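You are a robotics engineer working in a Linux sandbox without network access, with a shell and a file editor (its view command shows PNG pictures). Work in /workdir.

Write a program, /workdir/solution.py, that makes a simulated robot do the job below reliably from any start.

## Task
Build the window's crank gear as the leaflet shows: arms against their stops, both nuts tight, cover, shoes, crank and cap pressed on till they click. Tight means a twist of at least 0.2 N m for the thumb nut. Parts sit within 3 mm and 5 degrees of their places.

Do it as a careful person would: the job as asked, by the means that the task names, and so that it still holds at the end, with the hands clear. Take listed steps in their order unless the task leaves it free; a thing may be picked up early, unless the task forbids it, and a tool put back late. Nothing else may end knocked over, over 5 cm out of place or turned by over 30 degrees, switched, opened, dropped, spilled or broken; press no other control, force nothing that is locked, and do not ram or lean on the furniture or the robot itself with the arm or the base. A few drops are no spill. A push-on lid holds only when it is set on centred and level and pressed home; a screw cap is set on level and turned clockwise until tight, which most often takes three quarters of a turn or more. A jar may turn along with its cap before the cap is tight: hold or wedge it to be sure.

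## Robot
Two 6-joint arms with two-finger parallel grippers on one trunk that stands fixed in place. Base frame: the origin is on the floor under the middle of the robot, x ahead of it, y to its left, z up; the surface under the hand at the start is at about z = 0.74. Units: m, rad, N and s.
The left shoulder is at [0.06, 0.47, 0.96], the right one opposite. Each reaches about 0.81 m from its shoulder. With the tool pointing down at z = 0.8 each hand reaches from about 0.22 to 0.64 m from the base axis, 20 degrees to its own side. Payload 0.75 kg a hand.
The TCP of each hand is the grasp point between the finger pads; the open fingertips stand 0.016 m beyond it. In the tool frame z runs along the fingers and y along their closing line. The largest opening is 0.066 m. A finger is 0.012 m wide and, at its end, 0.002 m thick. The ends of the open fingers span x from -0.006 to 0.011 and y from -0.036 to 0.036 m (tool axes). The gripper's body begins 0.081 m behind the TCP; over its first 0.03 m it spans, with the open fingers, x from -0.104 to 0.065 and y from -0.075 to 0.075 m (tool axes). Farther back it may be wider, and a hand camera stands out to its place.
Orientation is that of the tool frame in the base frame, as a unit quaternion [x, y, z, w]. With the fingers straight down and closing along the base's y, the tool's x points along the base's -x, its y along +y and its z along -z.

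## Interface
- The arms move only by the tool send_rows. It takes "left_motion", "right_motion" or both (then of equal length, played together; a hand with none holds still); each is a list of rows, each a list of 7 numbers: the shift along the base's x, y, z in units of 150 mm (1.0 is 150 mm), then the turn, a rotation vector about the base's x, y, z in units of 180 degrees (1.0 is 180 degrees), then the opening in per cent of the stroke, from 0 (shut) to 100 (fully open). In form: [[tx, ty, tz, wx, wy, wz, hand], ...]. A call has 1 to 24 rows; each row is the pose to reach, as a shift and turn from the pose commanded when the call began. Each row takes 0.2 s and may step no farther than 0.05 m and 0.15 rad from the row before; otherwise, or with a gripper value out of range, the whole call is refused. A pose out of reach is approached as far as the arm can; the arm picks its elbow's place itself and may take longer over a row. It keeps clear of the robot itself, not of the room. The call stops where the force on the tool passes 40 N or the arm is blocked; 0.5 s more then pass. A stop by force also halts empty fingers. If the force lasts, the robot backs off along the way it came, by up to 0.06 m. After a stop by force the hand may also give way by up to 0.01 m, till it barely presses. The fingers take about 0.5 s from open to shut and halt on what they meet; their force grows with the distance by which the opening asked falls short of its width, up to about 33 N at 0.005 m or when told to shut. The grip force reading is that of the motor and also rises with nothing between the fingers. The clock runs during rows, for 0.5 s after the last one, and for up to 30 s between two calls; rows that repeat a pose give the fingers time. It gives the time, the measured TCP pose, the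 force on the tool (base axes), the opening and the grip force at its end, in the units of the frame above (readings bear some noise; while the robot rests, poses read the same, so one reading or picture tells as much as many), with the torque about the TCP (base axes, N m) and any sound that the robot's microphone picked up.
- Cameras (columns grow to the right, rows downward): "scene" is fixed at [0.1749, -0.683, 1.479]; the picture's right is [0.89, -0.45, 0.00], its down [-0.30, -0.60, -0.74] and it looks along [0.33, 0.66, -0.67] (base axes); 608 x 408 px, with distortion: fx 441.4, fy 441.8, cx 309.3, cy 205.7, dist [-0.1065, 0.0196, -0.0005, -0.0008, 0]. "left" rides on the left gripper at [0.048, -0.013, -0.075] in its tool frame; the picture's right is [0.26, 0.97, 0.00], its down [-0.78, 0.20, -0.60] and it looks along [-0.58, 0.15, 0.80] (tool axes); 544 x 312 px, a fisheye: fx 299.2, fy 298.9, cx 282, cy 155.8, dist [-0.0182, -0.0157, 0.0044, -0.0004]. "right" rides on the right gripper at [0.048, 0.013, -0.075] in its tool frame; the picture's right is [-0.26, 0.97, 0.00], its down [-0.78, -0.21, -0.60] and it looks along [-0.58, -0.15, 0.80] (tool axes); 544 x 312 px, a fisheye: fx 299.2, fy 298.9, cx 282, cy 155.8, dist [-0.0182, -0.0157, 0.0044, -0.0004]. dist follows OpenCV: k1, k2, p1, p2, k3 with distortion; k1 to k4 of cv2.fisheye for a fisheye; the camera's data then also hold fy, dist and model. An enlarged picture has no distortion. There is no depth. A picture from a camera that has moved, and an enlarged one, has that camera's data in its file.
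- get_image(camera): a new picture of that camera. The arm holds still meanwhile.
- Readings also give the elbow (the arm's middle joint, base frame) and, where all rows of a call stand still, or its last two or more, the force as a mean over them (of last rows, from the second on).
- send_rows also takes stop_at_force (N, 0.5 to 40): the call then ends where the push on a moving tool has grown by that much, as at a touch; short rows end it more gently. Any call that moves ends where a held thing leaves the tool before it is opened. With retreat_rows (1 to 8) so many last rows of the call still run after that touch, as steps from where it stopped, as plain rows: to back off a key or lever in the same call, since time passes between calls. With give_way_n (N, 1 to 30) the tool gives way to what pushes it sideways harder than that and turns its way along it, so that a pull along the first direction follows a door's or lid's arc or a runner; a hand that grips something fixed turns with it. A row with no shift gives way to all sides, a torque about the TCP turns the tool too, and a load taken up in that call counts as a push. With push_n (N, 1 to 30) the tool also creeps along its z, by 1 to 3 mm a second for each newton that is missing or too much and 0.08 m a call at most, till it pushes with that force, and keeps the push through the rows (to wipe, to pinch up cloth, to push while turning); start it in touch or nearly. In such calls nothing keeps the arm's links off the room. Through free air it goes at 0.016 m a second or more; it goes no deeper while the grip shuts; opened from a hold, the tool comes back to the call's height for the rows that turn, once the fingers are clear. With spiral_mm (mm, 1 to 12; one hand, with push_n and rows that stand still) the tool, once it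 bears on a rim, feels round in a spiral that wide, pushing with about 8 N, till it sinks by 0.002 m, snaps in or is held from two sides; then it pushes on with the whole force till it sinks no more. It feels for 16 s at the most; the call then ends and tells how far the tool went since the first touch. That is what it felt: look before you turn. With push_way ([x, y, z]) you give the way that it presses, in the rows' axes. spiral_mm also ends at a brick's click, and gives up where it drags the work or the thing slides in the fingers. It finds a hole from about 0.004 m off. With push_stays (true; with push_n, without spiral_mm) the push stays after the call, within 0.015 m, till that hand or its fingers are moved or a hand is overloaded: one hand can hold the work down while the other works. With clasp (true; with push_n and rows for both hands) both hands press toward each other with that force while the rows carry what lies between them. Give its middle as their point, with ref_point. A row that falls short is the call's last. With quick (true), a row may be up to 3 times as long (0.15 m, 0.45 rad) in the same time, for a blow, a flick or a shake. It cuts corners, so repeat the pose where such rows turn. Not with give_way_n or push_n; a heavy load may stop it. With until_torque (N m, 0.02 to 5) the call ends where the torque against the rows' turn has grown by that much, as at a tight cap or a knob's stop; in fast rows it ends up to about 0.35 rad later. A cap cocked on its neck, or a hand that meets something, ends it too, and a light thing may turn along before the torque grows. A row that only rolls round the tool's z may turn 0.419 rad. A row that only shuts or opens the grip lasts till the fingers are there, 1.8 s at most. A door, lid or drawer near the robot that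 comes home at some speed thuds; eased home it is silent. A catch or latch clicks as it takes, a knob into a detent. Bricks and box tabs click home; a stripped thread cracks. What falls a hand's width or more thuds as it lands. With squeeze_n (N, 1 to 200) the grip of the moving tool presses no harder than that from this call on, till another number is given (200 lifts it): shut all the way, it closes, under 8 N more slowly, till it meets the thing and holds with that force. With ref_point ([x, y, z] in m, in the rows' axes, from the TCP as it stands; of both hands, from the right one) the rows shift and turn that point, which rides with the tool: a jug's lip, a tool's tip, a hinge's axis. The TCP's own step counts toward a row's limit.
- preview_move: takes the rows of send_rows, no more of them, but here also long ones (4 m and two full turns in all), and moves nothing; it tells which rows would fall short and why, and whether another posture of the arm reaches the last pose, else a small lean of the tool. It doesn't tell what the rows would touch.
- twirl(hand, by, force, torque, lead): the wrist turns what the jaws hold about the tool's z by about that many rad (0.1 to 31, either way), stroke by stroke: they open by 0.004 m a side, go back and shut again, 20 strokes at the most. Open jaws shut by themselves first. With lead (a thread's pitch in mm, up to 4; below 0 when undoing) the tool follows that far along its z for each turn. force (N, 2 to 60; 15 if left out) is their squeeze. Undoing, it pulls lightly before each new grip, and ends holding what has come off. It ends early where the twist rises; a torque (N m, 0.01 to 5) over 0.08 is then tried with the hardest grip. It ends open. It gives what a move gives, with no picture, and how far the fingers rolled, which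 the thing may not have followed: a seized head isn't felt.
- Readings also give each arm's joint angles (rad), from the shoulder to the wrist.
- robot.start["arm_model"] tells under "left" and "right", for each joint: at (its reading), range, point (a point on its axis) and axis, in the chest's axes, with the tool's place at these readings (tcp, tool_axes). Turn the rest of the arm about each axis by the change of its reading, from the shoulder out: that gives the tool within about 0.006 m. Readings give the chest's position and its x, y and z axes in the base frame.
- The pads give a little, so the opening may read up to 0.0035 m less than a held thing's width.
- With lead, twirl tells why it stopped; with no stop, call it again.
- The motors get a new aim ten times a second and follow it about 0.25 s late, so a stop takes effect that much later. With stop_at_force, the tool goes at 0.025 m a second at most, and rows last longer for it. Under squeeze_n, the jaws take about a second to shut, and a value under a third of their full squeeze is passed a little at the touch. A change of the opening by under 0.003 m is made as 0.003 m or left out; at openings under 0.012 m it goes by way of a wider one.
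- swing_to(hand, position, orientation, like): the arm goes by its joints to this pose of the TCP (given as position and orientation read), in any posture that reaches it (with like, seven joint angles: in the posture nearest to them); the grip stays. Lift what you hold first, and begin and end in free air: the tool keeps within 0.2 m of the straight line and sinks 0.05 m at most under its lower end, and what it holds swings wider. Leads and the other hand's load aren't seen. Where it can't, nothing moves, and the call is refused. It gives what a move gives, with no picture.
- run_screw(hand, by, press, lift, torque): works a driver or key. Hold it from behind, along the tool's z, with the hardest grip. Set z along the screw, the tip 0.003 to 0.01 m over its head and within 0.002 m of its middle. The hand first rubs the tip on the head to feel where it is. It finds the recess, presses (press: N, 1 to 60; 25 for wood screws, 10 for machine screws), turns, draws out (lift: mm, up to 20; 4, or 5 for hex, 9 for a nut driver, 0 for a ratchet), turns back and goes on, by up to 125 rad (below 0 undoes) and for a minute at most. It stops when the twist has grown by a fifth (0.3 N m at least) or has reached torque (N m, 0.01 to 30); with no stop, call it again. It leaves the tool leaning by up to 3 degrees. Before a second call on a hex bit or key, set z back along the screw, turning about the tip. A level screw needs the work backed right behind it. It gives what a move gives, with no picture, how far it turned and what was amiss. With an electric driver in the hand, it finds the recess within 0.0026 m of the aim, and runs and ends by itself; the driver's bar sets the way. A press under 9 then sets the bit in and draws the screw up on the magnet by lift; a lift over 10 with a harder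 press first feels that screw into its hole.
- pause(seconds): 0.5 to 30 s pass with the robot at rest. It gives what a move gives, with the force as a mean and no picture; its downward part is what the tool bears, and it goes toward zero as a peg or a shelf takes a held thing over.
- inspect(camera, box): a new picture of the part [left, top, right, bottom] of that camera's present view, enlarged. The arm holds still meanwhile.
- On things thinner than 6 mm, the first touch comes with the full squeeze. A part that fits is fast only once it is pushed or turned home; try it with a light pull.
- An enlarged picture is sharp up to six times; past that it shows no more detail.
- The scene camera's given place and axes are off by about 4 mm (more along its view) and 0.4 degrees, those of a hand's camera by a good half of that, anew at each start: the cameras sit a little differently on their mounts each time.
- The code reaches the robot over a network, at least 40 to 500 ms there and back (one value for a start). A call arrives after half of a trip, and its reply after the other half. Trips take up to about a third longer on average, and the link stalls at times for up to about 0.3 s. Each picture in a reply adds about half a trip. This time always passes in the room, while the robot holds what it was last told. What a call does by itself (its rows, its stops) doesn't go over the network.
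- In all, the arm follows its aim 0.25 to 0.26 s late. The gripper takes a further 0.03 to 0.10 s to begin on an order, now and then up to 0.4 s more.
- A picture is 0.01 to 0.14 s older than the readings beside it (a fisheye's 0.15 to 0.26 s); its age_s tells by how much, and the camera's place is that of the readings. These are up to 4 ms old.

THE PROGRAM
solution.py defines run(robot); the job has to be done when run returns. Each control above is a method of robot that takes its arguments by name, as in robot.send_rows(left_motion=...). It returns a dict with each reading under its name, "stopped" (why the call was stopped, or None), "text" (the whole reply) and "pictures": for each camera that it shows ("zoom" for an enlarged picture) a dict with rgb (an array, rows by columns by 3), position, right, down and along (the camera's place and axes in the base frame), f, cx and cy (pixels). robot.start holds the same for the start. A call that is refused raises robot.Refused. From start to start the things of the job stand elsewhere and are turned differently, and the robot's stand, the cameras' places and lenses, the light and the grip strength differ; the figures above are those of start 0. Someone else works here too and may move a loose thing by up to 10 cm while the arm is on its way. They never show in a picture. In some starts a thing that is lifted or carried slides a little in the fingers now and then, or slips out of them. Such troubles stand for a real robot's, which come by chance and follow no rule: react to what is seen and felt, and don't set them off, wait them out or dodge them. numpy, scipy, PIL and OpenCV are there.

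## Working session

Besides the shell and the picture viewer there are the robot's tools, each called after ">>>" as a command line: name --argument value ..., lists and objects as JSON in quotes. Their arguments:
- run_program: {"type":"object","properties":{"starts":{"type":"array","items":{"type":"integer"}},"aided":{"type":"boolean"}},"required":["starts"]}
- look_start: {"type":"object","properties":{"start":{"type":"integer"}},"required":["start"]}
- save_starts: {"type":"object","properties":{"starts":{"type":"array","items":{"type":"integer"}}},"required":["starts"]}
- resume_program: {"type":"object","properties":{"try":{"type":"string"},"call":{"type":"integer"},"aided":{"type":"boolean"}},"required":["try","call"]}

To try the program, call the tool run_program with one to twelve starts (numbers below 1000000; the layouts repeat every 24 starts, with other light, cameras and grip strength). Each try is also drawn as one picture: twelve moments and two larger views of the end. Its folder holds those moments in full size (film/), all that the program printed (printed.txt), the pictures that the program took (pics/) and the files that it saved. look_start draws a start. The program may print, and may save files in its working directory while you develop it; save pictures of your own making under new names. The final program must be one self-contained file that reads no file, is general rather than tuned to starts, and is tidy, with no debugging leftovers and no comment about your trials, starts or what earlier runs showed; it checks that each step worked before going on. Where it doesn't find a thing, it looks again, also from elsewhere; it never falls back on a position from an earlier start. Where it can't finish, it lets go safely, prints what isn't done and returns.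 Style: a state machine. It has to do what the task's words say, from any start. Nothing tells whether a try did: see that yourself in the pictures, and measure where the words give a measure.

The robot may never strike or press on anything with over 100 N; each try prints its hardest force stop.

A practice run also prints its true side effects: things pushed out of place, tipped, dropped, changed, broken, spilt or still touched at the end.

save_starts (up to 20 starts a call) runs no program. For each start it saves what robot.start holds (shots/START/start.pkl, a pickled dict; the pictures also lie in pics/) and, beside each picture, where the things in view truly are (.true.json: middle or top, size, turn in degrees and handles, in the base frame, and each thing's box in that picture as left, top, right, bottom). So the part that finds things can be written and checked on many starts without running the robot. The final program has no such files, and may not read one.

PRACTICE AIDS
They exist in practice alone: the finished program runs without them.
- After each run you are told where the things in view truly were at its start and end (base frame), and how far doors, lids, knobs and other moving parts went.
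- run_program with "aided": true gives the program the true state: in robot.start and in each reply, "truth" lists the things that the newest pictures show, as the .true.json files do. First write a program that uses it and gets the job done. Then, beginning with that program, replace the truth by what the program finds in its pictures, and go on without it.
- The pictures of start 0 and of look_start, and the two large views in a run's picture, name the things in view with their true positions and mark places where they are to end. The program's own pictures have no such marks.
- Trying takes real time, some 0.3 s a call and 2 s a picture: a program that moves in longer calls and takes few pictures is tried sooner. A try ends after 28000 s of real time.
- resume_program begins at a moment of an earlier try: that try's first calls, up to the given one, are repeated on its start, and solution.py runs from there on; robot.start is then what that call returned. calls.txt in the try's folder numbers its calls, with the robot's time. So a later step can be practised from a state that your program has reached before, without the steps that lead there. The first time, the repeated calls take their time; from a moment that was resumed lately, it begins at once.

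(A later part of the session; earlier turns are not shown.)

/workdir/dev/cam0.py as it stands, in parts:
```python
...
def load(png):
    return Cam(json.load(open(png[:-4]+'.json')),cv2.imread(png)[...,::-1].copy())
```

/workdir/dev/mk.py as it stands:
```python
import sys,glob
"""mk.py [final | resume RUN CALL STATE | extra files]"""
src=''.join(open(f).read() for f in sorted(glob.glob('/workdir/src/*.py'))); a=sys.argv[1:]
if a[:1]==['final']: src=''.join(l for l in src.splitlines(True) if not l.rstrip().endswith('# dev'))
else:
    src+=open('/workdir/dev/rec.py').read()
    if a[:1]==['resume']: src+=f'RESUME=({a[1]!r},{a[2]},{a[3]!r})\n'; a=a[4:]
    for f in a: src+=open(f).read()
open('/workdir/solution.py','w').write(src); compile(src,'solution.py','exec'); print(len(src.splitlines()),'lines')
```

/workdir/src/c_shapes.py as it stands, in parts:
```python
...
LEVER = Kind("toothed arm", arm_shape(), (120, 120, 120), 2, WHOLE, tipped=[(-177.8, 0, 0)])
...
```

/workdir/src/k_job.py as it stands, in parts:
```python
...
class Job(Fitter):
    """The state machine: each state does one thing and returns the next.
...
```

```bash
cd /workdir/dev; cat > stop.py <<'E'

_choose = Job.choose
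def _choose2(self):
    self.__dict__.setdefault('first', self.seats.index(self.seat or self.seats[0]))
    return self.finish if self.seats[self.first].done else _choose(self)
_choose2.__name__ = 'choose'
Job.choose = _choose2
E
cat > multi.py <<'E'
"""multi.py RUN:call:state ... [extra files]: a build that resumes whichever of these matches the clock"""
import sys,os,pickle
R=[a.split(':') for a in sys.argv[1:] if ':' in a]; T=[]
for run,call,state in R:
    L=pickle.load(open(f'/workdir/runs/{run}/log.pkl','rb')); c=[e[2]['clock'] for e in L if e[0]!='note' and e[3]<=int(call) and 'clock' in e[2]][-1]; T.append((c,(run,int(call),state)))
open('/tmp/multi.py','w').write(f'''
_devrun = devrun
def devrun(robot):
    global RESUME
    RESUME = min({T!r}, key=lambda t: abs(t[0] - robot.start['clock']))[1]; print(RESUME, robot.start['clock'])
    return _devrun(robot)
''')
print(T); os.system('python /workdir/dev/mk.py /tmp/multi.py '+' '.join(a for a in sys.argv[1:] if ':' not in a))
E
python multi.py 026_start23:36:choose 026_start18:171:recover 026_start21:213:recover stop.py; sed -n '36,38p' ../runs/026_start23/calls.txt | cut -c1-80; sed -n '171,173p' ../runs/026_start18/calls.txt | cut -c1-80; grep -n "^171 \|^213 " ../runs/026_start18/notes.txt ../runs/026_start21/notes.txt | cut -c1-120
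```

```text
2595 lines
[(135.8, ('026_start23', 36, 'choose')), (333.5, ('026_start18', 171, 'recover')), (412.6, ('026_start21', 213, 'recover'))]
36 135.9 s get_image
37 141.7 s send_rows
38 141.8 s get_image
171 333.5 s swing_to
172 335.0 s send_rows
173 337.0 s send_rows
../runs/026_start18/notes.txt:124:171 334s SETBACK text=what the right hand held has slipped out
../runs/026_start18/notes.txt:125:171 @recover
../runs/026_start21/notes.txt:144:213 413s SETBACK text=what the left hand held has slipped out
../runs/026_start21/notes.txt:145:213 @recover
```

>>> resume_program --try "026_start23" --call 36 --aided true

```text
start 23: the program ran to its end; ended at 238 s after 58 calls; force stops 0; side effects: none; picture: runs/027_start23/film.png
truly, at the start (base frame, m): pivot bushing middle [0.387, 0.094, 0.749], turned -38.0 degrees; toothed window arm middle [0.337, -0.126, 0.746], turned -97.0 degrees; spacer ring middle [0.612, 0.014, 0.744], turned -3.0 degrees; pivot bushing middle [0.267, 0.039, 0.749], turned -110.0 degrees; toothed window arm middle [0.421, -0.103, 0.746], turned -95.0 degrees; spacer ring middle [0.589, -0.128, 0.744], turned 72.0 degrees; bronze foot bearing middle [0.461, 0.28, 0.746], turned 28.0 degrees; pinion spindle middle [0.545, 0.227, 0.776], turned -116.0 degrees; gear top plate middle [0.317, 0.324, 0.748], turned 68.0 degrees; spindle collar middle [0.699, 0.347, 0.747], turned 19.0 degrees; track shoe middle [0.531, -0.222, 0.746], turned 38.0 degrees; thumb nut middle [0.4, 0.016, 0.747], turned 148.0 degrees; track shoe middle [0.394, -0.232, 0.746], turned -22.0 degrees; thumb nut middle [0.449, 0.092, 0.747], turned -56.0 degrees; gear cover middle [0.328, 0.051, 0.752], turned -90.0 degrees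; spare window crank middle [0.434, 0.176, 0.755], turned -92.0 degrees
truly, at the end (base frame, m): pivot bushing middle [0.387, 0.094, 0.749], turned -38.0 degrees; toothed window arm middle [0.337, -0.126, 0.746], turned -97.0 degrees; spacer ring middle [0.63, 0.056, 0.744], turned -5.0 degrees; pivot bushing middle [0.267, 0.039, 0.749], turned -110.0 degrees; toothed window arm middle [0.421, -0.103, 0.746], turned -95.0 degrees; spacer ring middle [0.589, -0.128, 0.744], turned 72.0 degrees; bronze foot bearing middle [0.516, 0.081, 0.758], turned 45.0 degrees; pinion spindle middle [0.545, 0.227, 0.776], turned -116.0 degrees; gear top plate middle [0.317, 0.324, 0.748], turned 68.0 degrees; spindle collar middle [0.699, 0.347, 0.747], turned 19.0 degrees; track shoe middle [0.531, -0.222, 0.746], turned 38.0 degrees; thumb nut middle [0.4, 0.016, 0.747], turned 148.0 degrees; track shoe middle [0.394, -0.232, 0.746], turned -22.0 degrees; thumb nut middle [0.449, 0.092, 0.747], turned -56.0 degrees; gear cover middle [0.328, 0.051, 0.752], turned -90.0 degrees; spare window crank middle [0.434, 0.176, 0.755], turned -92.0 degrees
('026_start23', 36, 'choose') 135.9
Not done: bushing, bushing, toothed arm, toothed arm, spacer ring, spacer ring, spindle, top plate, thumb nut, thumb nut, collar, cover, shoe, shoe, crank, cap
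```

>>> resume_program --try "026_start18" --call 171 --aided true

```text
start 18: the program ran to its end; ended at 478 s after 48 calls; force stops 0; side effects: none; picture: runs/028_start18/film.png
truly, at the start (base frame, m): pivot bushing middle [0.353, 0.151, 0.749], turned 103.0 degrees; toothed window arm middle [0.272, -0.193, 0.746], turned -91.0 degrees; spacer ring middle [0.395, -0.081, 0.744], turned 108.0 degrees; pivot bushing middle [0.35, 0.258, 0.749], turned -41.0 degrees; toothed window arm middle [0.357, -0.187, 0.746], turned -89.0 degrees; spacer ring middle [0.513, -0.255, 0.744], turned -113.0 degrees; bronze foot bearing middle [0.464, -0.252, 0.746], turned -170.0 degrees; pinion spindle middle [0.675, 0.281, 0.776], turned 63.0 degrees; gear top plate middle [0.275, 0.22, 0.748], turned -88.0 degrees; spindle collar middle [0.568, 0.017, 0.747], turned -180.0 degrees; track shoe middle [0.522, -0.177, 0.746], turned -106.0 degrees; thumb nut middle [0.392, 0.083, 0.747], turned 167.0 degrees; track shoe middle [0.455, -0.196, 0.746], turned -179.0 degrees; thumb nut middle [0.394, 0.001, 0.747], turned 43.0 degrees; gear cover middle [0.299, 0.008, 0.752], turned -92.0 degrees; spare window crank middle [0.431, 0.279, 0.75], turned 53.0 degrees
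truly, at the end (base frame, m): pivot bushing middle [0.502, -0.013, 0.771], turned 64.0 degrees; toothed window arm middle [0.502, -0.06, 0.77], turned -90.0 degrees; spacer ring middle [0.366, -0.077, 0.744], turned 43.0 degrees; pivot bushing middle [0.503, 0.035, 0.771], turned -116.0 degrees; toothed window arm middle [0.42, -0.118, 0.75], turned -63.0 degrees; spacer ring middle [0.513, -0.255, 0.744], turned -113.0 degrees; bronze foot bearing middle [0.466, 0.032, 0.758], turned -102.0 degrees; pinion spindle middle [0.675, 0.281, 0.776], turned 63.0 degrees; gear top plate middle [0.275, 0.22, 0.748], turned -88.0 degrees; spindle collar middle [0.568, 0.017, 0.747], turned -180.0 degrees; track shoe middle [0.522, -0.177, 0.746], turned -106.0 degrees; thumb nut middle [0.392, 0.083, 0.747], turned 167.0 degrees; track shoe middle [0.455, -0.196, 0.746], turned -179.0 degrees; thumb nut middle [0.394, 0.001, 0.747], turned 43.0 degrees; gear cover middle [0.299, 0.008, 0.752], turned -92.0 degrees; spare window crank middle [0.431, 0.279, 0.75], turned 53.0 degrees
('026_start18', 171, 'recover') 333.5
Not done: toothed arm, spacer ring, spacer ring, spindle, top plate, thumb nut, thumb nut, collar, cover, shoe, shoe, crank, cap
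```

>>> resume_program --try "026_start21" --call 213 --aided true

```text
start 21: the program ran to its end; ended at 555 s after 52 calls; force stops 0; side effects: none; picture: runs/029_start21/film.png
truly, at the start (base frame, m): pivot bushing middle [0.618, -0.082, 0.749], turned 92.0 degrees; toothed window arm middle [0.299, -0.256, 0.746], turned -88.0 degrees; spacer ring middle [0.642, -0.185, 0.744], turned -154.0 degrees; pivot bushing middle [0.559, 0.162, 0.749], turned 153.0 degrees; toothed window arm middle [0.452, -0.235, 0.746], turned -76.0 degrees; spacer ring middle [0.585, -0.203, 0.744], turned 63.0 degrees; bronze foot bearing middle [0.543, -0.283, 0.746], turned -104.0 degrees; pinion spindle middle [0.62, 0.163, 0.776], turned -122.0 degrees; gear top plate middle [0.33, 0.159, 0.748], turned -84.0 degrees; spindle collar middle [0.417, 0.047, 0.747], turned 96.0 degrees; track shoe middle [0.656, -0.301, 0.746], turned -114.0 degrees; thumb nut middle [0.405, 0.003, 0.747], turned -108.0 degrees; track shoe middle [0.634, -0.257, 0.746], turned 70.0 degrees; thumb nut middle [0.437, -0.116, 0.747], turned 107.0 degrees; gear cover middle [0.327, -0.057, 0.752], turned -97.0 degrees; spare window crank middle [0.432, 0.184, 0.75], turned -18.0 degrees
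truly, at the end (base frame, m): pivot bushing middle [0.553, -0.063, 0.771], turned 105.0 degrees; toothed window arm middle [0.553, 0.032, 0.77], turned 91.0 degrees; spacer ring middle [0.642, -0.185, 0.744], turned -154.0 degrees; pivot bushing middle [0.554, -0.014, 0.771], turned 104.0 degrees; toothed window arm middle [0.452, -0.235, 0.746], turned -76.0 degrees; spacer ring middle [0.585, -0.203, 0.744], turned 63.0 degrees; bronze foot bearing middle [0.516, -0.018, 0.758], turned -111.0 degrees; pinion spindle middle [0.62, 0.163, 0.776], turned -122.0 degrees; gear top plate middle [0.33, 0.159, 0.748], turned -84.0 degrees; spindle collar middle [0.417, 0.047, 0.747], turned 96.0 degrees; track shoe middle [0.656, -0.301, 0.746], turned -114.0 degrees; thumb nut middle [0.405, 0.003, 0.747], turned -108.0 degrees; track shoe middle [0.634, -0.257, 0.746], turned 70.0 degrees; thumb nut middle [0.436, -0.117, 0.747], turned 108.0 degrees; gear cover middle [0.327, -0.057, 0.752], turned -97.0 degrees; spare window crank middle [0.432, 0.184, 0.75], turned -18.0 degrees
('026_start21', 213, 'recover') 412.6
Not done: toothed arm, spacer ring, spacer ring, spindle, top plate, thumb nut, thumb nut, collar, cover, shoe, shoe, crank, cap
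```

```bash
cd /workdir/runs; for r in 027_start23 028_start18 029_start21; do echo == $r; ls -l --time-style=full-iso $r/pics | awk 'NR>1{print $7}' | cut -c1-8 | sort | sed -n '1p;$p' | tr '\n' ' '; echo; grep -v "review\|sight\|@choose\| down \|peck\|study" $r/notes.txt | cut -c1-150 | head -34; done
```

```text
== 027_start23
00:00:00 00:00:00 
36 @pick
36 @look
38 143s spot score=0.76 poorest=0.74 twist=[0.5 -0.4 -0.5 -1.1 1.1 -0.0] misfit=0.12 ev=[96] flip=False
38 143s ===== kind=spacer ring moves=[('left', 8.7), ('mat', 0)] lean=40.04
38 @tow
41 151s take score=0.72 twist=[1.2 0.8 -0.1 -1.8 -0.3 0.0] swell=-0.6m
43 153s take score=0.66 twist=[1.5 0.4 0.1 -0.7 1.8 -0.0] swell=-0.5m
48 160s take score=0.62 twist=[2.6 -0.4 -0.3 -3.6 2.4 -0.0] swell=-1.6m
48 160s landed miss=[-0.2 0.3 3.8]
53 168s take score=0.58 twist=[2.6 -0.4 -0.2 -3.0 4.7 -0.0] swell=-1.6m
53 168s landed miss=[0.1 1.2 1.9]
58 176s take score=0.55 twist=[2.5 -0.2 -0.0 -5.0 6.0 -0.0] swell=-1.3m
58 176s landed miss=[0.8 1.4 1.0]
61 @pick
61 @look
64 192s spot score=0.79 poorest=0.77 twist=[1.5 0.1 -0.6 0.1 -1.9 0.0] misfit=0.72 ev=[63] flip=False
64 192s ===== kind=bearing moves=[('left', 0.2)] lean=10.13
64 @fetch
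67 197s take score=0.77 twist=[-0.9 0.0 -0.7 -1.3 -0.6 -0.0] swell=-2.8m
69 199s take score=0.74 twist=[-1.0 0.1 -0.0 -0.0 0.2 -0.0] swell=0.5m
74 206s take score=0.76 twist=[-1.1 0.1 0.2 1.0 0.1 0.0] swell=1.2m
74 206s landed miss=[-0.2 0.3 -0.3]
75 207s closed width=[14.4] want=16.0m
77 @fit
91 @check
92 230s check score=0.75 twist=[-0.6 -0.5 0.1 12.6 -15.0 0.0] misfit=0.48
92 @finish
94 @report
== 028_start18
00:00:00 00:00:00 
171 @recover
173 @search
176 343s scan found=[('spacer ring', 0.57), ('toothed arm', 0.47), ('spacer ring', 0.46)]
176 @verify
178 376s spot score=0.85 poorest=0.79 twist=[8.8 -4.3 -4.9 118.2 166.4 0.0] misfit=0.47 ev=[40] flip=False
178 376s scan found=[]
178 @verify
180 409s spot score=0.52 poorest=0.46 twist=[1.1 -0.4 0.0 -13.0 64.6 24.9] misfit=0.91 ev=[84] flip=False
180 @verify
182 413s spot score=0.78 poorest=0.75 twist=[1.7 3.4 -0.5 1.0 -0.8 0.0] misfit=1.08 ev=[99] flip=False
182 @pick
182 @look
184 419s spot score=0.87 poorest=0.86 twist=[0.1 0.9 -0.3 -1.1 -0.7 -0.7] misfit=0.58 ev=[261] flip=False
184 419s ===== kind=toothed arm moves=[('right', 3.2)] lean=10.22
184 @fetch
186 423s take score=0.90 twist=[-0.5 -0.8 -0.4 0.0 0.1 -2.6] swell=-0.3m
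188 425s take score=0.77 twist=[-0.7 -0.1 -1.4 -0.6 -0.8 -2.9] swell=-1.4m
193 432s take score=0.75 twist=[-0.7 -0.8 -1.0 1.7 0.0 -2.2] swell=-0.6m
193 432s landed miss=[1.8 0.7 0.7]
194 434s closed width=[7.6] want=8.0m
196 @fit
213 464s swing turn=-53.9m left=-5.3m
216 @check
217 470s check score=0.63 twist=[-0.9 -0.5 -0.3 -0.3 -3.6 -4.2] misfit=0.93
217 @finish
219 @report
== 029_start21
00:00:00 00:00:00 
213 @recover
215 @search
218 422s scan found=[('toothed arm', 0.57), ('toothed arm', 0.39), ('toothed arm', 0.36)]
218 @verify
220 455s spot score=0.67 poorest=0.65 twist=[0.1 -1.5 -3.8 -10.5 -0.3 1.2] misfit=0.51 ev=[161] flip=False
220 @pick
220 @look
225 480s spot score=0.55 poorest=0.53 twist=[-1.0 -0.1 0.6 12.3 -18.3 11.0] misfit=0.94 ev=[102] flip=False
225 480s ===== kind=toothed arm moves=[('right', 13.3)] lean=16.21
225 @fetch
227 493s take score=0.61 twist=[1.8 1.6 -0.8 7.9 0.6 -7.6] swell=-1.1m
229 495s take score=0.64 twist=[0.8 0.8 0.6 12.2 11.6 -2.4] swell=-0.3m
234 502s take score=0.66 twist=[1.1 1.5 -0.5 15.4 14.9 -1.6] swell=-0.8m
234 502s landed miss=[-0.8 1.1 1.5]
239 510s take score=0.65 twist=[1.0 1.3 -0.2 13.8 17.4 -2.0] swell=-0.6m
239 510s landed miss=[-0.5 1.0 -0.8]
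240 512s closed width=[46.4] want=46.4m
242 @fit
259 542s swing turn=61.8m left=-8.1m
262 @check
263 546s check score=0.61 twist=[0.6 -0.0 0.6 3.8 -0.5 18.9] misfit=0.69
263 @finish
265 @report
```

```bash
cd /workdir/dev; cat > /tmp/h.py <<'E'

_recover = Job.recover
def _recover2(self):
    if 'faked' not in self.__dict__:
        self.faked = True
        other = next(p for p in self.parts if p.kind is LEVER and p is not self.chosen)
        seat = next(s for s in self.seats if s.kind is LEVER and s is not self.seat)
        other.seat, seat.part, seat.done = seat, other, True
    return _recover(self)
_recover2.__name__ = 'recover'
Job.recover = _recover2
E
python mk.py resume 026_start18 171 recover stop.py /tmp/h.py
```

```text
2601 lines
```

>>> resume_program --try "026_start18" --call 171 --aided true

```text
start 18: the program ran to its end; ended at 846 s after 198 calls; force stops 0; side effects: none; picture: runs/030_start18/film.png
truly, at the start (base frame, m): pivot bushing middle [0.353, 0.151, 0.749], turned 103.0 degrees; toothed window arm middle [0.272, -0.193, 0.746], turned -91.0 degrees; spacer ring middle [0.395, -0.081, 0.744], turned 108.0 degrees; pivot bushing middle [0.35, 0.258, 0.749], turned -41.0 degrees; toothed window arm middle [0.357, -0.187, 0.746], turned -89.0 degrees; spacer ring middle [0.513, -0.255, 0.744], turned -113.0 degrees; bronze foot bearing middle [0.464, -0.252, 0.746], turned -170.0 degrees; pinion spindle middle [0.675, 0.281, 0.776], turned 63.0 degrees; gear top plate middle [0.275, 0.22, 0.748], turned -88.0 degrees; spindle collar middle [0.568, 0.017, 0.747], turned -180.0 degrees; track shoe middle [0.522, -0.177, 0.746], turned -106.0 degrees; thumb nut middle [0.392, 0.083, 0.747], turned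 167.0 degrees; track shoe middle [0.455, -0.196, 0.746], turned -179.0 degrees; thumb nut middle [0.394, 0.001, 0.747], turned 43.0 degrees; gear cover middle [0.299, 0.008, 0.752], turned -92.0 degrees; spare window crank middle [0.431, 0.279, 0.75], turned 53.0 degrees
truly, at the end (base frame, m): pivot bushing middle [0.503, -0.013, 0.771], turned 66.0 degrees; toothed window arm middle [0.51, -0.187, 0.746], turned 25.0 degrees; spacer ring middle [0.364, -0.078, 0.744], turned 43.0 degrees; pivot bushing middle [0.503, 0.035, 0.771], turned -116.0 degrees; toothed window arm middle [0.503, -0.06, 0.77], turned -91.0 degrees; spacer ring middle [0.513, -0.255, 0.744], turned -113.0 degrees; bronze foot bearing middle [0.466, 0.032, 0.758], turned -102.0 degrees; pinion spindle middle [0.675, 0.281, 0.776], turned 63.0 degrees; gear top plate middle [0.275, 0.22, 0.748], turned -88.0 degrees; spindle collar middle [0.568, 0.017, 0.747], turned -180.0 degrees; track shoe middle [0.567, -0.187, 0.746], turned -144.0 degrees; thumb nut middle [0.392, 0.083, 0.747], turned 167.0 degrees; track shoe middle [0.586, -0.093, 0.746], turned -161.0 degrees; thumb nut middle [0.394, 0.001, 0.747], turned 43.0 degrees; gear cover middle [0.299, 0.008, 0.752], turned -92.0 degrees; spare window crank middle [0.431, 0.279, 0.75], turned 53.0 degrees
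what the right hand held has slipped out
the fingers missed the toothed arm
the toothed arm is not where it was
Not done: toothed arm, spacer ring, spacer ring, spindle, top plate, thumb nut, thumb nut, collar, cover, shoe, shoe, crank, cap
```

```bash
cd /workdir/runs; grep -v "review\|sight\|@choose\|peck\| take " 030_start18/notes.txt | cut -c1-170 | head -70
```

```text
171 @recover
173 @search
176 343s scan found=[('spacer ring', 0.61), ('spacer ring', 0.56), ('toothed arm', 0.46)]
176 @verify
178 376s spot score=0.76 poorest=0.71 twist=[0.7 1.1 -1.0 0.7 0.3 -0.0] misfit=0.91 ev=[98] flip=False
178 @verify
180 379s spot score=0.51 poorest=0.47 twist=[1.3 0.2 -0.7 -10.0 64.2 25.7] misfit=1.00 ev=[78] flip=False
180 @pick
180 @look
182 395s spot score=0.54 poorest=0.45 twist=[-1.0 0.1 -0.7 8.2 -47.8 -23.0] misfit=0.95 ev=[94] flip=False
182 395s ===== kind=toothed arm moves=[('right', 15.5), ('mat', 0)] lean=55.96
182 @fetch
192 421s landed miss=[0.7 0.7 2.5]
197 429s landed miss=[0.8 1.3 2.4]
202 438s landed miss=[0.7 0.3 2.8]
207 446s landed miss=[0.9 1.1 2.5]
212 454s landed miss=[0.7 1.4 2.4]
213 456s closed width=[18.7] want=18.3m
215 458s study score=0.52 twist=[0.8 -0.2 0.4 -16.3 6.7 -20.6] lscore=0.72 SLID=[1.0 -2.6 -0.3 17.2 37.0 -8.5] width=[18.7]
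215 @hand_on
217 463s study score=0.60 twist=[0.5 -0.2 0.1 -2.4 -1.5 41.1] lscore=0.61 width=[18.7]
221 472s down planned=2.0m off=[0.7 1.1 1.1 0.4 5.2 -3.4] force=[1.4 1.4 1.0]
222 473s down planned=-1.5m off=[0.2 -0.2 1.2 -4.2 -1.7 6.9] force=[-0.7 -0.8 5.6]
223 475s down planned=-4.0m off=[-0.2 -0.8 1.2 -3.9 -6.4 6.3] force=[-0.5 0.0 9.1]
224 479s event text=['stopped in row 19 (right hand): the held thing left the tool; the commanded pose is now the measured one']
225 480s SETBACK text=what the right hand held has slipped out
225 @recover
227 @search
230 490s scan found=[('toothed arm', 0.59), ('toothed arm', 0.59), ('toothed arm', 0.43)]
230 @verify
232 522s spot score=0.42 poorest=0.23 twist=[-6.5 -9.6 -2.0 172.1 0.8 -119.7] misfit=1.54 ev=[37] flip=False
232 522s scan found=[('toothed arm', 0.62)]
232 @verify
234 531s spot score=0.60 poorest=0.56 twist=[-1.0 -0.4 -1.2 4.8 -2.0 2.1] misfit=0.86 ev=[127] flip=False
234 @align
238 546s check score=0.61 twist=[0.6 -0.2 -0.0 -1.5 -3.2 2.0] misfit=0.17
238 546s align kind=toothed arm turn=2.08 seen=True
249 570s landed miss=[-0.6 0.2 -1.1]
250 571s closed width=[5.4] want=5.6m
264 644s swing turn=2.13 left=-0.59
267 @align
270 655s check score=0.30 twist=[-0.1 0.8 0.2 -4.9 -3.4 18.6] misfit=1.34
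272 658s check score=0.34 twist=[-0.3 0.9 0.1 -1.8 1.2 -53.8] misfit=1.26
274 663s check score=0.46 twist=[-0.0 0.2 -0.2 3.1 3.8 38.2] misfit=1.26
274 663s align kind=toothed arm turn=-0.65 seen=True
284 677s landed miss=[0.6 0.1 2.8]
289 686s landed miss=[1.4 0.1 2.8]
294 694s landed miss=[0.3 -0.2 2.6]
299 702s landed miss=[0.8 0.6 2.4]
304 711s landed miss=[0.4 0.7 2.2]
305 712s closed width=[0.0] want=5.6m
305 712s SETBACK text=the fingers missed the toothed arm
305 @recover
307 @align
310 721s check score=0.34 twist=[-0.3 1.1 0.2 0.1 3.7 23.0] misfit=1.35
312 724s check score=0.35 twist=[-0.3 0.9 0.2 -1.9 6.4 -87.5] misfit=1.20
314 729s check score=0.42 twist=[-0.1 -0.5 0.3 -26.2 -12.3 23.5] misfit=1.32
314 729s align kind=toothed arm turn=-0.65 seen=False
314 @pick
314 @look
316 734s spot score=93.4m poorest=70.8m twist=[7.7 2.7 0.7 -0.5 -0.5 108.2] misfit=0.63 ev=[-128] flip=False
316 734s SETBACK text=the toothed arm is not where it was
316 @recover
318 @search
320 739s scan found=[('toothed arm', 0.61), ('toothed arm', 0.47), ('toothed arm', 0.39)]
320 @verify
322 756s spot score=0.43 poorest=0.23 twist=[-11.0 -9.2 -2.3 156.9 -6.1 -122.4] misfit=1.56 ev=[39] flip=False
322 756s scan found=[]
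322 @verify
324 764s spot score=0.68 poorest=0.66 twist=[15.4 5.2 -7.3 47.6 5.2 15.1] misfit=0.54 ev=[167] flip=False
```

```bash
cd /workdir; ls; ls src dev | head -100; wc -l src/*
```

```text
dev
pics
runs
shots
solution.py
src
start0
dev:
a_dump.py
a_tmp.py
a_tmp2.py
base0.py
base1.py
bench.pkl
bench.py
brief.py
cam0.py
close.py
dims.pkl
dims.py
drops.py
dropstat.py
ed.py
errfit.py
fingerfit.py
fit2.py
fit3.py
fit4.py
fitdims.py
handcal.pkl
handcal.py
kin0.py
lib.py
lint.py
mk.py
mkbench.py
mock.py
mont.py
multi.py
pop.py
rec.py
run_grasps.py
see.py
src_ctx11a
src_ctx12a
src_ctx5
src_ctx8
src_ctx9
stop.py
t_cal.py
t_mc.py
t_route.py
t_scan.py
t_seat.py
t_survey.py
t_sv2.py
topview.py
tr.py
why.py

src:
a_head.py
b_solids.py
c_shapes.py
d_camera.py
e_fit.py
f_arm.py
g_survey.py
h_plan.py
i_cell.py
j_handling.py
k_job.py
    89 src/a_head.py
   209 src/b_solids.py
   138 src/c_shapes.py
   108 src/d_camera.py
   106 src/e_fit.py
   310 src/f_arm.py
   202 src/g_survey.py
   350 src/h_plan.py
   216 src/i_cell.py
   424 src/j_handling.py
   366 src/k_job.py
  2518 total
```

```bash
cd /workdir; cat src/k_job.py
```

```text
# ---------------------------------------------------------------- the job

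SWEEP = [(x, y, 0) for x in (-0.27, -0.09, 0.09, 0.27) for y in (-0.17, 0, 0.13)]
SIDES = [(0, 0), (-0.2, 0.7), (-0.2, -0.7)]         # lean and swing of the hand for looking at a place
PATIENCE = 8                            # setbacks that one seat may cost


class Job(Fitter):
    """The state machine: each state does one thing and returns the next.

    Leads are places to look at for missing parts, and finds are what may be such parts.
    Suspects are seats whose parts may have been turned, and unsure ones those whose snaps may have popped open.
    Tolls make a grasp dearer each time it fails."""

    def __init__(self, robot):
        super().__init__(robot)
        self.seats, self.seat, self.chosen, self.move, self.shunned = leaflet(), None, None, None, []
        self.finds, self.leads, self.surveyed = [], [], False
        self.suspects, self.askew, self.unsure, self.popped = [], set(), [], 0
        self.tolls, self.setbacks, self.nudges = collections.Counter(), collections.Counter(), collections.Counter()

    def run(self):
        state = self.begin
        while state:
            checkpoint(self, state)  # dev
            try:
                state = state()
            except Setback as trouble:
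                print(trouble)
                note("SETBACK", text=str(trouble))  # dev
                self.setbacks[self.seat] += 1
                state = self.recover if self.setbacks[self.seat] < PATIENCE + 4 else self.report

    def holds(self, grasps, pose, *without):
        return Holds(self.arms, grasps, pose, self.terrain(*without))

    def seat_holds(self, seat, *without):
        """The holds for fitting a part, where an awkward posture weighs more than elsewhere."""
        pose, headroom = raised(self.jig.pose @ seat.pose, seat.drop), max(0.04, seat.gates[0] + 0.015)
        holds = Holds(self.arms, grasps_of(seat.kind), pose, self.terrain(*without), headroom)
        holds.prices = 1.5 * holds.prices + [0 if grasp.firm else NEVER for grasp in holds.grasps]
        return holds

    def tolls_on(self, grasps):
        return np.array([[self.tolls[arm, grasp] + 0.7 * (arm is not self.busy) for grasp in grasps] for arm in self.arms])

    def best_hold(self, grasps, part):
        """The best way to get at a part without moving it."""
        holds = self.holds(grasps, part.pose, part)
        self.move = holds.to(holds, self.tolls_on(grasps))
        if self.move.price > NEVER:
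            raise Setback(f"the fingers have no room at the {part.kind.name}")
        return self.move

    def plan_carry(self, part, *shunned):
        """Plans the next carry of a part: toward its seat, or else just away from some places. False if there is none."""
        seat = self.seat if part.kind is self.seat.kind else next(s for s in self.seats if s.kind is part.kind and not s.part)
        start = self.holds(grasps_of(part.kind), part.pose, part)
        terrain, self.chosen, self.shunned = self.terrain(part), part, shunned
        if part.kind is RING and start.prices.min() > NEVER / 2 and abs(part.pose[2, 2]) > 0.95:
            self.move, price = towing(part, self.arms, terrain, self.tolls_on(hooks()))
        else:
            self.move, price = route(part, start, self.seat_holds(seat, part), terrain, self.tolls_on(start.grasps), shunned)
        return price < NEVER / 2

    def in_the_way(self, part):
        """The loose parts that make it hard to get at this one."""
        def price(*without):
            return self.holds(grasps_of(part.kind), part.pose, part, *without).prices.min()

        near, dear = [p for p in self.parts if p is not part and not p.seat and norm(p.points - part.middle).min() < 0.15], price()
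        return [p for p in near if dear > 2 * DETOUR and price(p) < dear - DETOUR * (4 if p.kind is SPINDLE else 1.5)]

    def shut_in(self):
        """The loose parts that will be hard to get at once the parts before them have been fitted."""
        found = []
        for part in self.parts:
            if part.seat or part.kind is self.seat.kind or carry(inverse(self.jig.pose), part.middle)[1] < -0.12:
                continue
            before = list(itertools.takewhile(lambda seat: seat.kind is not part.kind, self.seats))
            later = [p for p in self.parts if p is not part and all(seat.kind is not p.kind for seat in before)]
            then = Terrain(self.jig, self.board, later + [Part(seat.kind, self.jig.pose @ seat.pose) for seat in before])
            prices = [Holds(self.arms, grasps_of(part.kind), part.pose, terrain).prices.min()
                      for terrain in (self.terrain(part), then)]
            if prices[1] > min(prices[0] + DETOUR, NEVER / 2):
                found.append(part)
        return found

    def forget(self, part):
        """Takes a part off the list, to be looked for anew."""
        if part.seat:
            part.seat.part = None
        self.parts.remove(part)
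        place = np.r_[part.middle[:2], TABLE + 0.01]
        self.finds, self.leads, self.surveyed = [], [(place, *side) for side in SIDES], False

    def settle(self):
        """Takes the chosen part to be on its seat, until that has been checked."""
        part, seat = self.chosen, self.seat
        part.seat, seat.part, seat.presses = seat, part, 0
        seat.fast |= part.kind in SNAPS and self.busy.clicks > 0
        part.pose = raised(self.move.goal, THREAD * (part.kind is NUT) - seat.drop)

    def suspect_turning(self):
        self.suspects = [seat for kind in (CRANK, SHOE) for seat in self.seats if seat.kind is kind and seat.done]

    # ------------------------------------------------------------ states

    def begin(self):
        for arm in self.arms:
            arm.wake()
            arm.park()
        return self.survey

    def survey(self):
        """Looks over the whole bench from the scene camera."""
        self.rest()
        plan = self.overview()
        if not self.jig:
            self.find_jig(plan)
            self.find_board()
        side = SIDES[int(self.setbacks[self.seat]) % len(SIDES)]
        self.finds, self.surveyed = self.find_parts(plan)[:5], True
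        self.leads = [(place, *side) for place in carry(self.jig.pose, SWEEP)]
        note("survey", n=len(self.parts))  # dev
        return self.choose

    def search(self):
        """Follows a lead with a hand's camera."""
        place, lean, swing = self.leads.pop(0)
        view = self.view_of(place, 0.25, lean, swing)
        self.finds = self.scan(view, place) if view else []
        return self.choose

    def verify(self):
        """Looks at the likeliest find from another side, and round about it if it proves false."""
        find = self.finds.pop(0)
        view = self.view_on(find)
        if view and self.spot(find, view) and self.may_lie(find):
            self.parts.append(find)
        else:
            self.phantoms.append(find)
            self.finds += self.scan(view, find.middle) if view else []
        self.finds = self.credible(self.finds, 0.4)[:4]
        return self.choose

    def choose(self):
        """Decides what comes next."""
        self.chosen = self.move = None
        if self.setbacks[self.seat] >= PATIENCE:
            return self.finish
        if not self.jig or self.missing() and (self.finds or self.leads or not self.surveyed):
            return self.verify if self.finds else self.search if self.leads else self.survey
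        for arm in (arm for arm in self.arms if arm.pops):
            arm.pops, self.popped = 0, self.popped + arm.pops
            self.unsure = 2 * [seat for seat in self.seats if seat.kind in SNAPS and seat.fast]
        if self.popped and self.unsure:
            return self.secure
        unchecked = [seat for seat in self.seats if seat.part and not seat.done]
        if unchecked:
            self.seat = unchecked[0]
            return self.check
        if self.suspects:
            return self.align
        return self.pick if any(not seat.done for seat in self.seats) else self.finish

    def pick(self):
        """Picks the next seat, the harder of a pair first, and the part to be moved for it."""
        def price(part, seat):
            start, goal = starts[part], goals[seat]
            on_jig = part.points[:, 2].min() > TABLE + 0.005
            return min(start.to(goal).price, start.prices.min() + goal.prices.min() + DETOUR) - 100 * on_jig

        self.seat = next(seat for seat in self.seats if not seat.done)
        kind = self.seat.kind
        if self.setbacks[self.seat] < 3 and any(self.plan_carry(part, part.middle) for part in self.shut_in()):
            return self.look
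        starts = {p: self.holds(grasps_of(kind), p.pose, p) for p in self.parts if p.kind is kind and not p.seat}
        if not starts:
            self.surveyed = False
            self.upset.add(kind)
            raise Setback(f"no {kind.name} is to be seen")
        goals = {seat: self.seat_holds(seat, *starts) for seat in self.seats if seat.kind is kind and not seat.done}
        seats = sorted(goals, key=lambda seat: -goals[seat].prices.min())
        parts = min(itertools.permutations(starts), key=lambda order: price(order[0], seats[0]) / 5 + sum(map(price, order, seats)))
        self.seat = seats[0]
        for part in parts:
            if any(self.plan_carry(other, part.middle) for other in self.in_the_way(part)) or self.plan_carry(part):
                return self.look
        self.chosen, self.move = parts[0], None
        raise Setback(f"there is no way to take the {kind.name} to its place")

    def look(self):
        """Looks at the chosen part from near by, and plans its carry anew."""
        part = self.chosen
        self.engage(self.move.arm)
        view = self.view_on(part)
        if view and not self.spot(part, view):
            self.phantoms.append(part)
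            raise Setback(f"the {part.kind.name} is not where it was")
        gone = self.review(view, part.middle, part) if view else []
        for other in gone:
            self.forget(other)
        self.setbacks[self.seat] += 0.4 * len(gone)
        if gone or not self.plan_carry(part, *self.shunned):
            return self.choose
        note("=====", kind=part.kind.name, moves=[(self.move.arm.side, round(float(self.move.price), 1))] + [('mat', 0)] * (self.move.rest is not None), lean=float(np.degrees(lean_of(self.move.start @ self.move.grasp.pose))))  # dev
        return self.tow if self.move.grasp in hooks() else self.fetch

    def tow(self):
        """Draws a ring out of a corner by a fingertip in its hole."""
        part, move, arm = self.chosen, self.move, self.move.arm
        self.reach(part, move)
        arm.glide(move.goal @ inverse(move.start) @ arm.tool(arm.plan), stride=0.004)
        part.pose = move.goal
        self.withdraw(part, 0)
        self.setbacks[self.seat] += 0.4
        return self.choose

    def fetch(self):
        self.take(self.chosen, self.move)
        return self.fit if self.move.rest is None else self.hand_on

    def hand_on(self):
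        """Sets the part down on the mat, to be taken anew."""
        self.set_down(self.move.goal, self.move.rest)
        self.setbacks[self.seat] += 0.4
        return self.choose

    def fit(self):
        """Puts the held part on its seat. One that snaps on is pressed while it is still in the fingers."""
        seat, arm = self.seat, self.busy
        goal = raised(self.move.goal, -seat.drop)
        if self.insert(seat, goal) < 3 * MM and seat.kind is NUT:
            raise Setback("the thumb nut missed its thread")
        self.settle()
        if seat.kind in SNAPS:
            (self.snap_centred if seat.kind is COVER else self.snap)(goal)
        swung = seat.kind is LEVER or seat.kind is SHOE and arm.clicks > 0
        if swung:
            self.swing(seat)
        self.let_go(swung)
        self.settle()
        return self.choose

    def check(self):
        """Looks whether the part sits where it should, and whether it still has to be made fast."""
        seat, part, kind = self.seat, self.seat.part, self.seat.kind
        self.chosen, self.move, goal = part, None, self.jig.pose @ seat.pose
        doubt = level_doubt(0.0004, 0.002, 0.015, 0.04 if kind.period else 1e-4)
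        doubt[:3, :3] += (0.002 * (kind is SHOE)) ** 2 * np.outer(goal[:3, 1], goal[:3, 1])
        near = self.busy and norm(self.busy.tool()[:3, 3] - part.middle) < 0.09
        pose = self.examine(part, doubt, part.pose[:3, 3] - UP * (0.05 if kind in (CRANK, CAP) else 0), near)
        locked = seat.fast and kind in (NUT, *SNAPS)
        if pose is None and not locked:
            self.forget(part)
            raise Setback(f"the {kind.name} is not on its seat")
        pose = goal if pose is None else pose
        height = pose[2, 3] - goal[2, 3]
        if not seat.fast and kind is not COVER and seat.presses < 2:
            part.pose = raised(goal, height) if kind is NUT else pose
            return self.screw if kind is NUT else self.press
        if not seat.fast or height > 2.2 * MM and not locked:
            print(f"the {kind.name} is not home and has to be set on again")
            part.pose, part.seat, seat.part = pose, None, None
            self.setbacks[seat] += 1
            return self.choose
        part.pose = frame([*(pose if kind is SHOE else goal)[:2, 3], goal[2, 3]], rot_z(yaw_of(pose)))
        seat.done = True
        if kind in (CRANK, CAP):
            self.suspect_turning()
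        return self.choose

    def screw(self):
        nut, goal = self.seat.part, self.jig.pose @ self.seat.pose
        if nut.pose[2, 3] > goal[2, 3] + 0.7 * MM:
            self.run_down(nut, goal)
        self.tighten(nut, goal)
        self.seat.fast = True
        return self.check

    def press(self):
        seat = self.seat
        seat.presses += 1
        seat.fast = self.press_home(seat.part, self.best_hold(presses_of(seat.kind), seat.part))
        if not seat.fast:
            raise Setback(f"the {seat.kind.name} does not click")
        seat.part.pose = frame([*seat.part.pose[:2, 3], (self.jig.pose @ seat.pose)[2, 3]], seat.part.pose[:3, :3])
        return self.check

    def secure(self):
        """Presses anew on the next of the parts whose snaps may have popped open."""
        self.seat = seat = self.unsure.pop(0)
        self.chosen = part = seat.part
        self.setbacks[seat] += 0.5
        self.suspect_turning()
        if seat.kind is COVER:
            self.grab(part, self.best_hold(grasps_of(COVER), part))
            self.snap_centred(self.jig.pose @ seat.pose)
            self.let_go()
        else:
            self.press_home(part, self.best_hold(presses_of(seat.kind), part))
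        self.popped -= self.busy.clicks > 0
        return self.choose

    def align(self):
        """Sees to it that the crank points as shown, or that a toothed arm is against its stop."""
        self.seat = seat = self.suspects[0]
        self.chosen = part = seat.part
        pivot, _ = self.swing_of(seat, part.pose)
        pose = self.examine(part, level_doubt(6e-4, 6e-4, 0.01, 0.06 if part.kind is CRANK else 0.03), pivot)
        part.pose = part.pose if pose is None else pose
        note("align", kind=part.kind.name, turn=float(self.swing_of(seat, part.pose)[1]), seen=pose is not None)  # dev
        if pose is not None and abs(self.swing_of(seat, pose)[1]) < (0.035 if part.kind is CRANK else 0.012):
            self.askew.discard(self.suspects.pop(0))
        elif pose is None or self.nudges[seat] >= 4:
            self.askew.add(self.suspects.pop(0))
        else:
            self.nudges[seat] += 1
            self.grab(part, self.best_hold(nudges_of(part.kind), part))
            self.swing(seat, 1.1 + 0.7 * self.nudges[seat])
            self.let_go(pushing=True)
        return self.choose

    def recover(self):
        """Frees the hand, and gives up what is no longer known."""
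        arm, move, part, seat = self.busy, self.move, self.chosen, self.seat
        if self.part and not part.seat:
            if seat.kind in (LEVER, SPINDLE, SHOE) and self.setbacks[seat] > 1:
                self.suspects = [s for s in self.seats if s.kind is LEVER and s.done
                                 and not any(t.part and t.guide and t.guide[0] is s for t in self.seats)]
            if arm.width >= arm.girth:
                self.put_back(move.start @ move.grasp.pose)
            elif move.rest is None and norm((self.carried() - move.goal)[:2, 3]) < 0.012:
                self.drop_load()
                self.settle()
        if self.part:
            self.drop_load()
            if part.seat and not part.seat.done:
                self.settle()
        if move:
            self.tolls[move.arm, move.grasp] += 2
        if part in self.parts and not part.seat:
            self.forget(part)
            if move and move.rest is not None:
                self.leads.insert(1, (move.rest[:3, 3], *SIDES[0]))
        if arm:
            arm.ease()
            arm.glide(raised(arm.tool(), 0.01), opening=min(STROKE, arm.width + 0.008), stride=0.01)
        return self.choose

    def finish(self):
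        self.rest()
        return self.report

    def report(self):
        undone = [seat.kind.name for seat in self.seats if not seat.done or seat in self.askew]
        undone += ["a snap that popped open"] * self.popped
        print("Not done: " + ", ".join(undone) if undone else "The crank gear is built.")


def run(robot):
    return devrun(Rec(robot))  # dev
    Job(robot).run()
```

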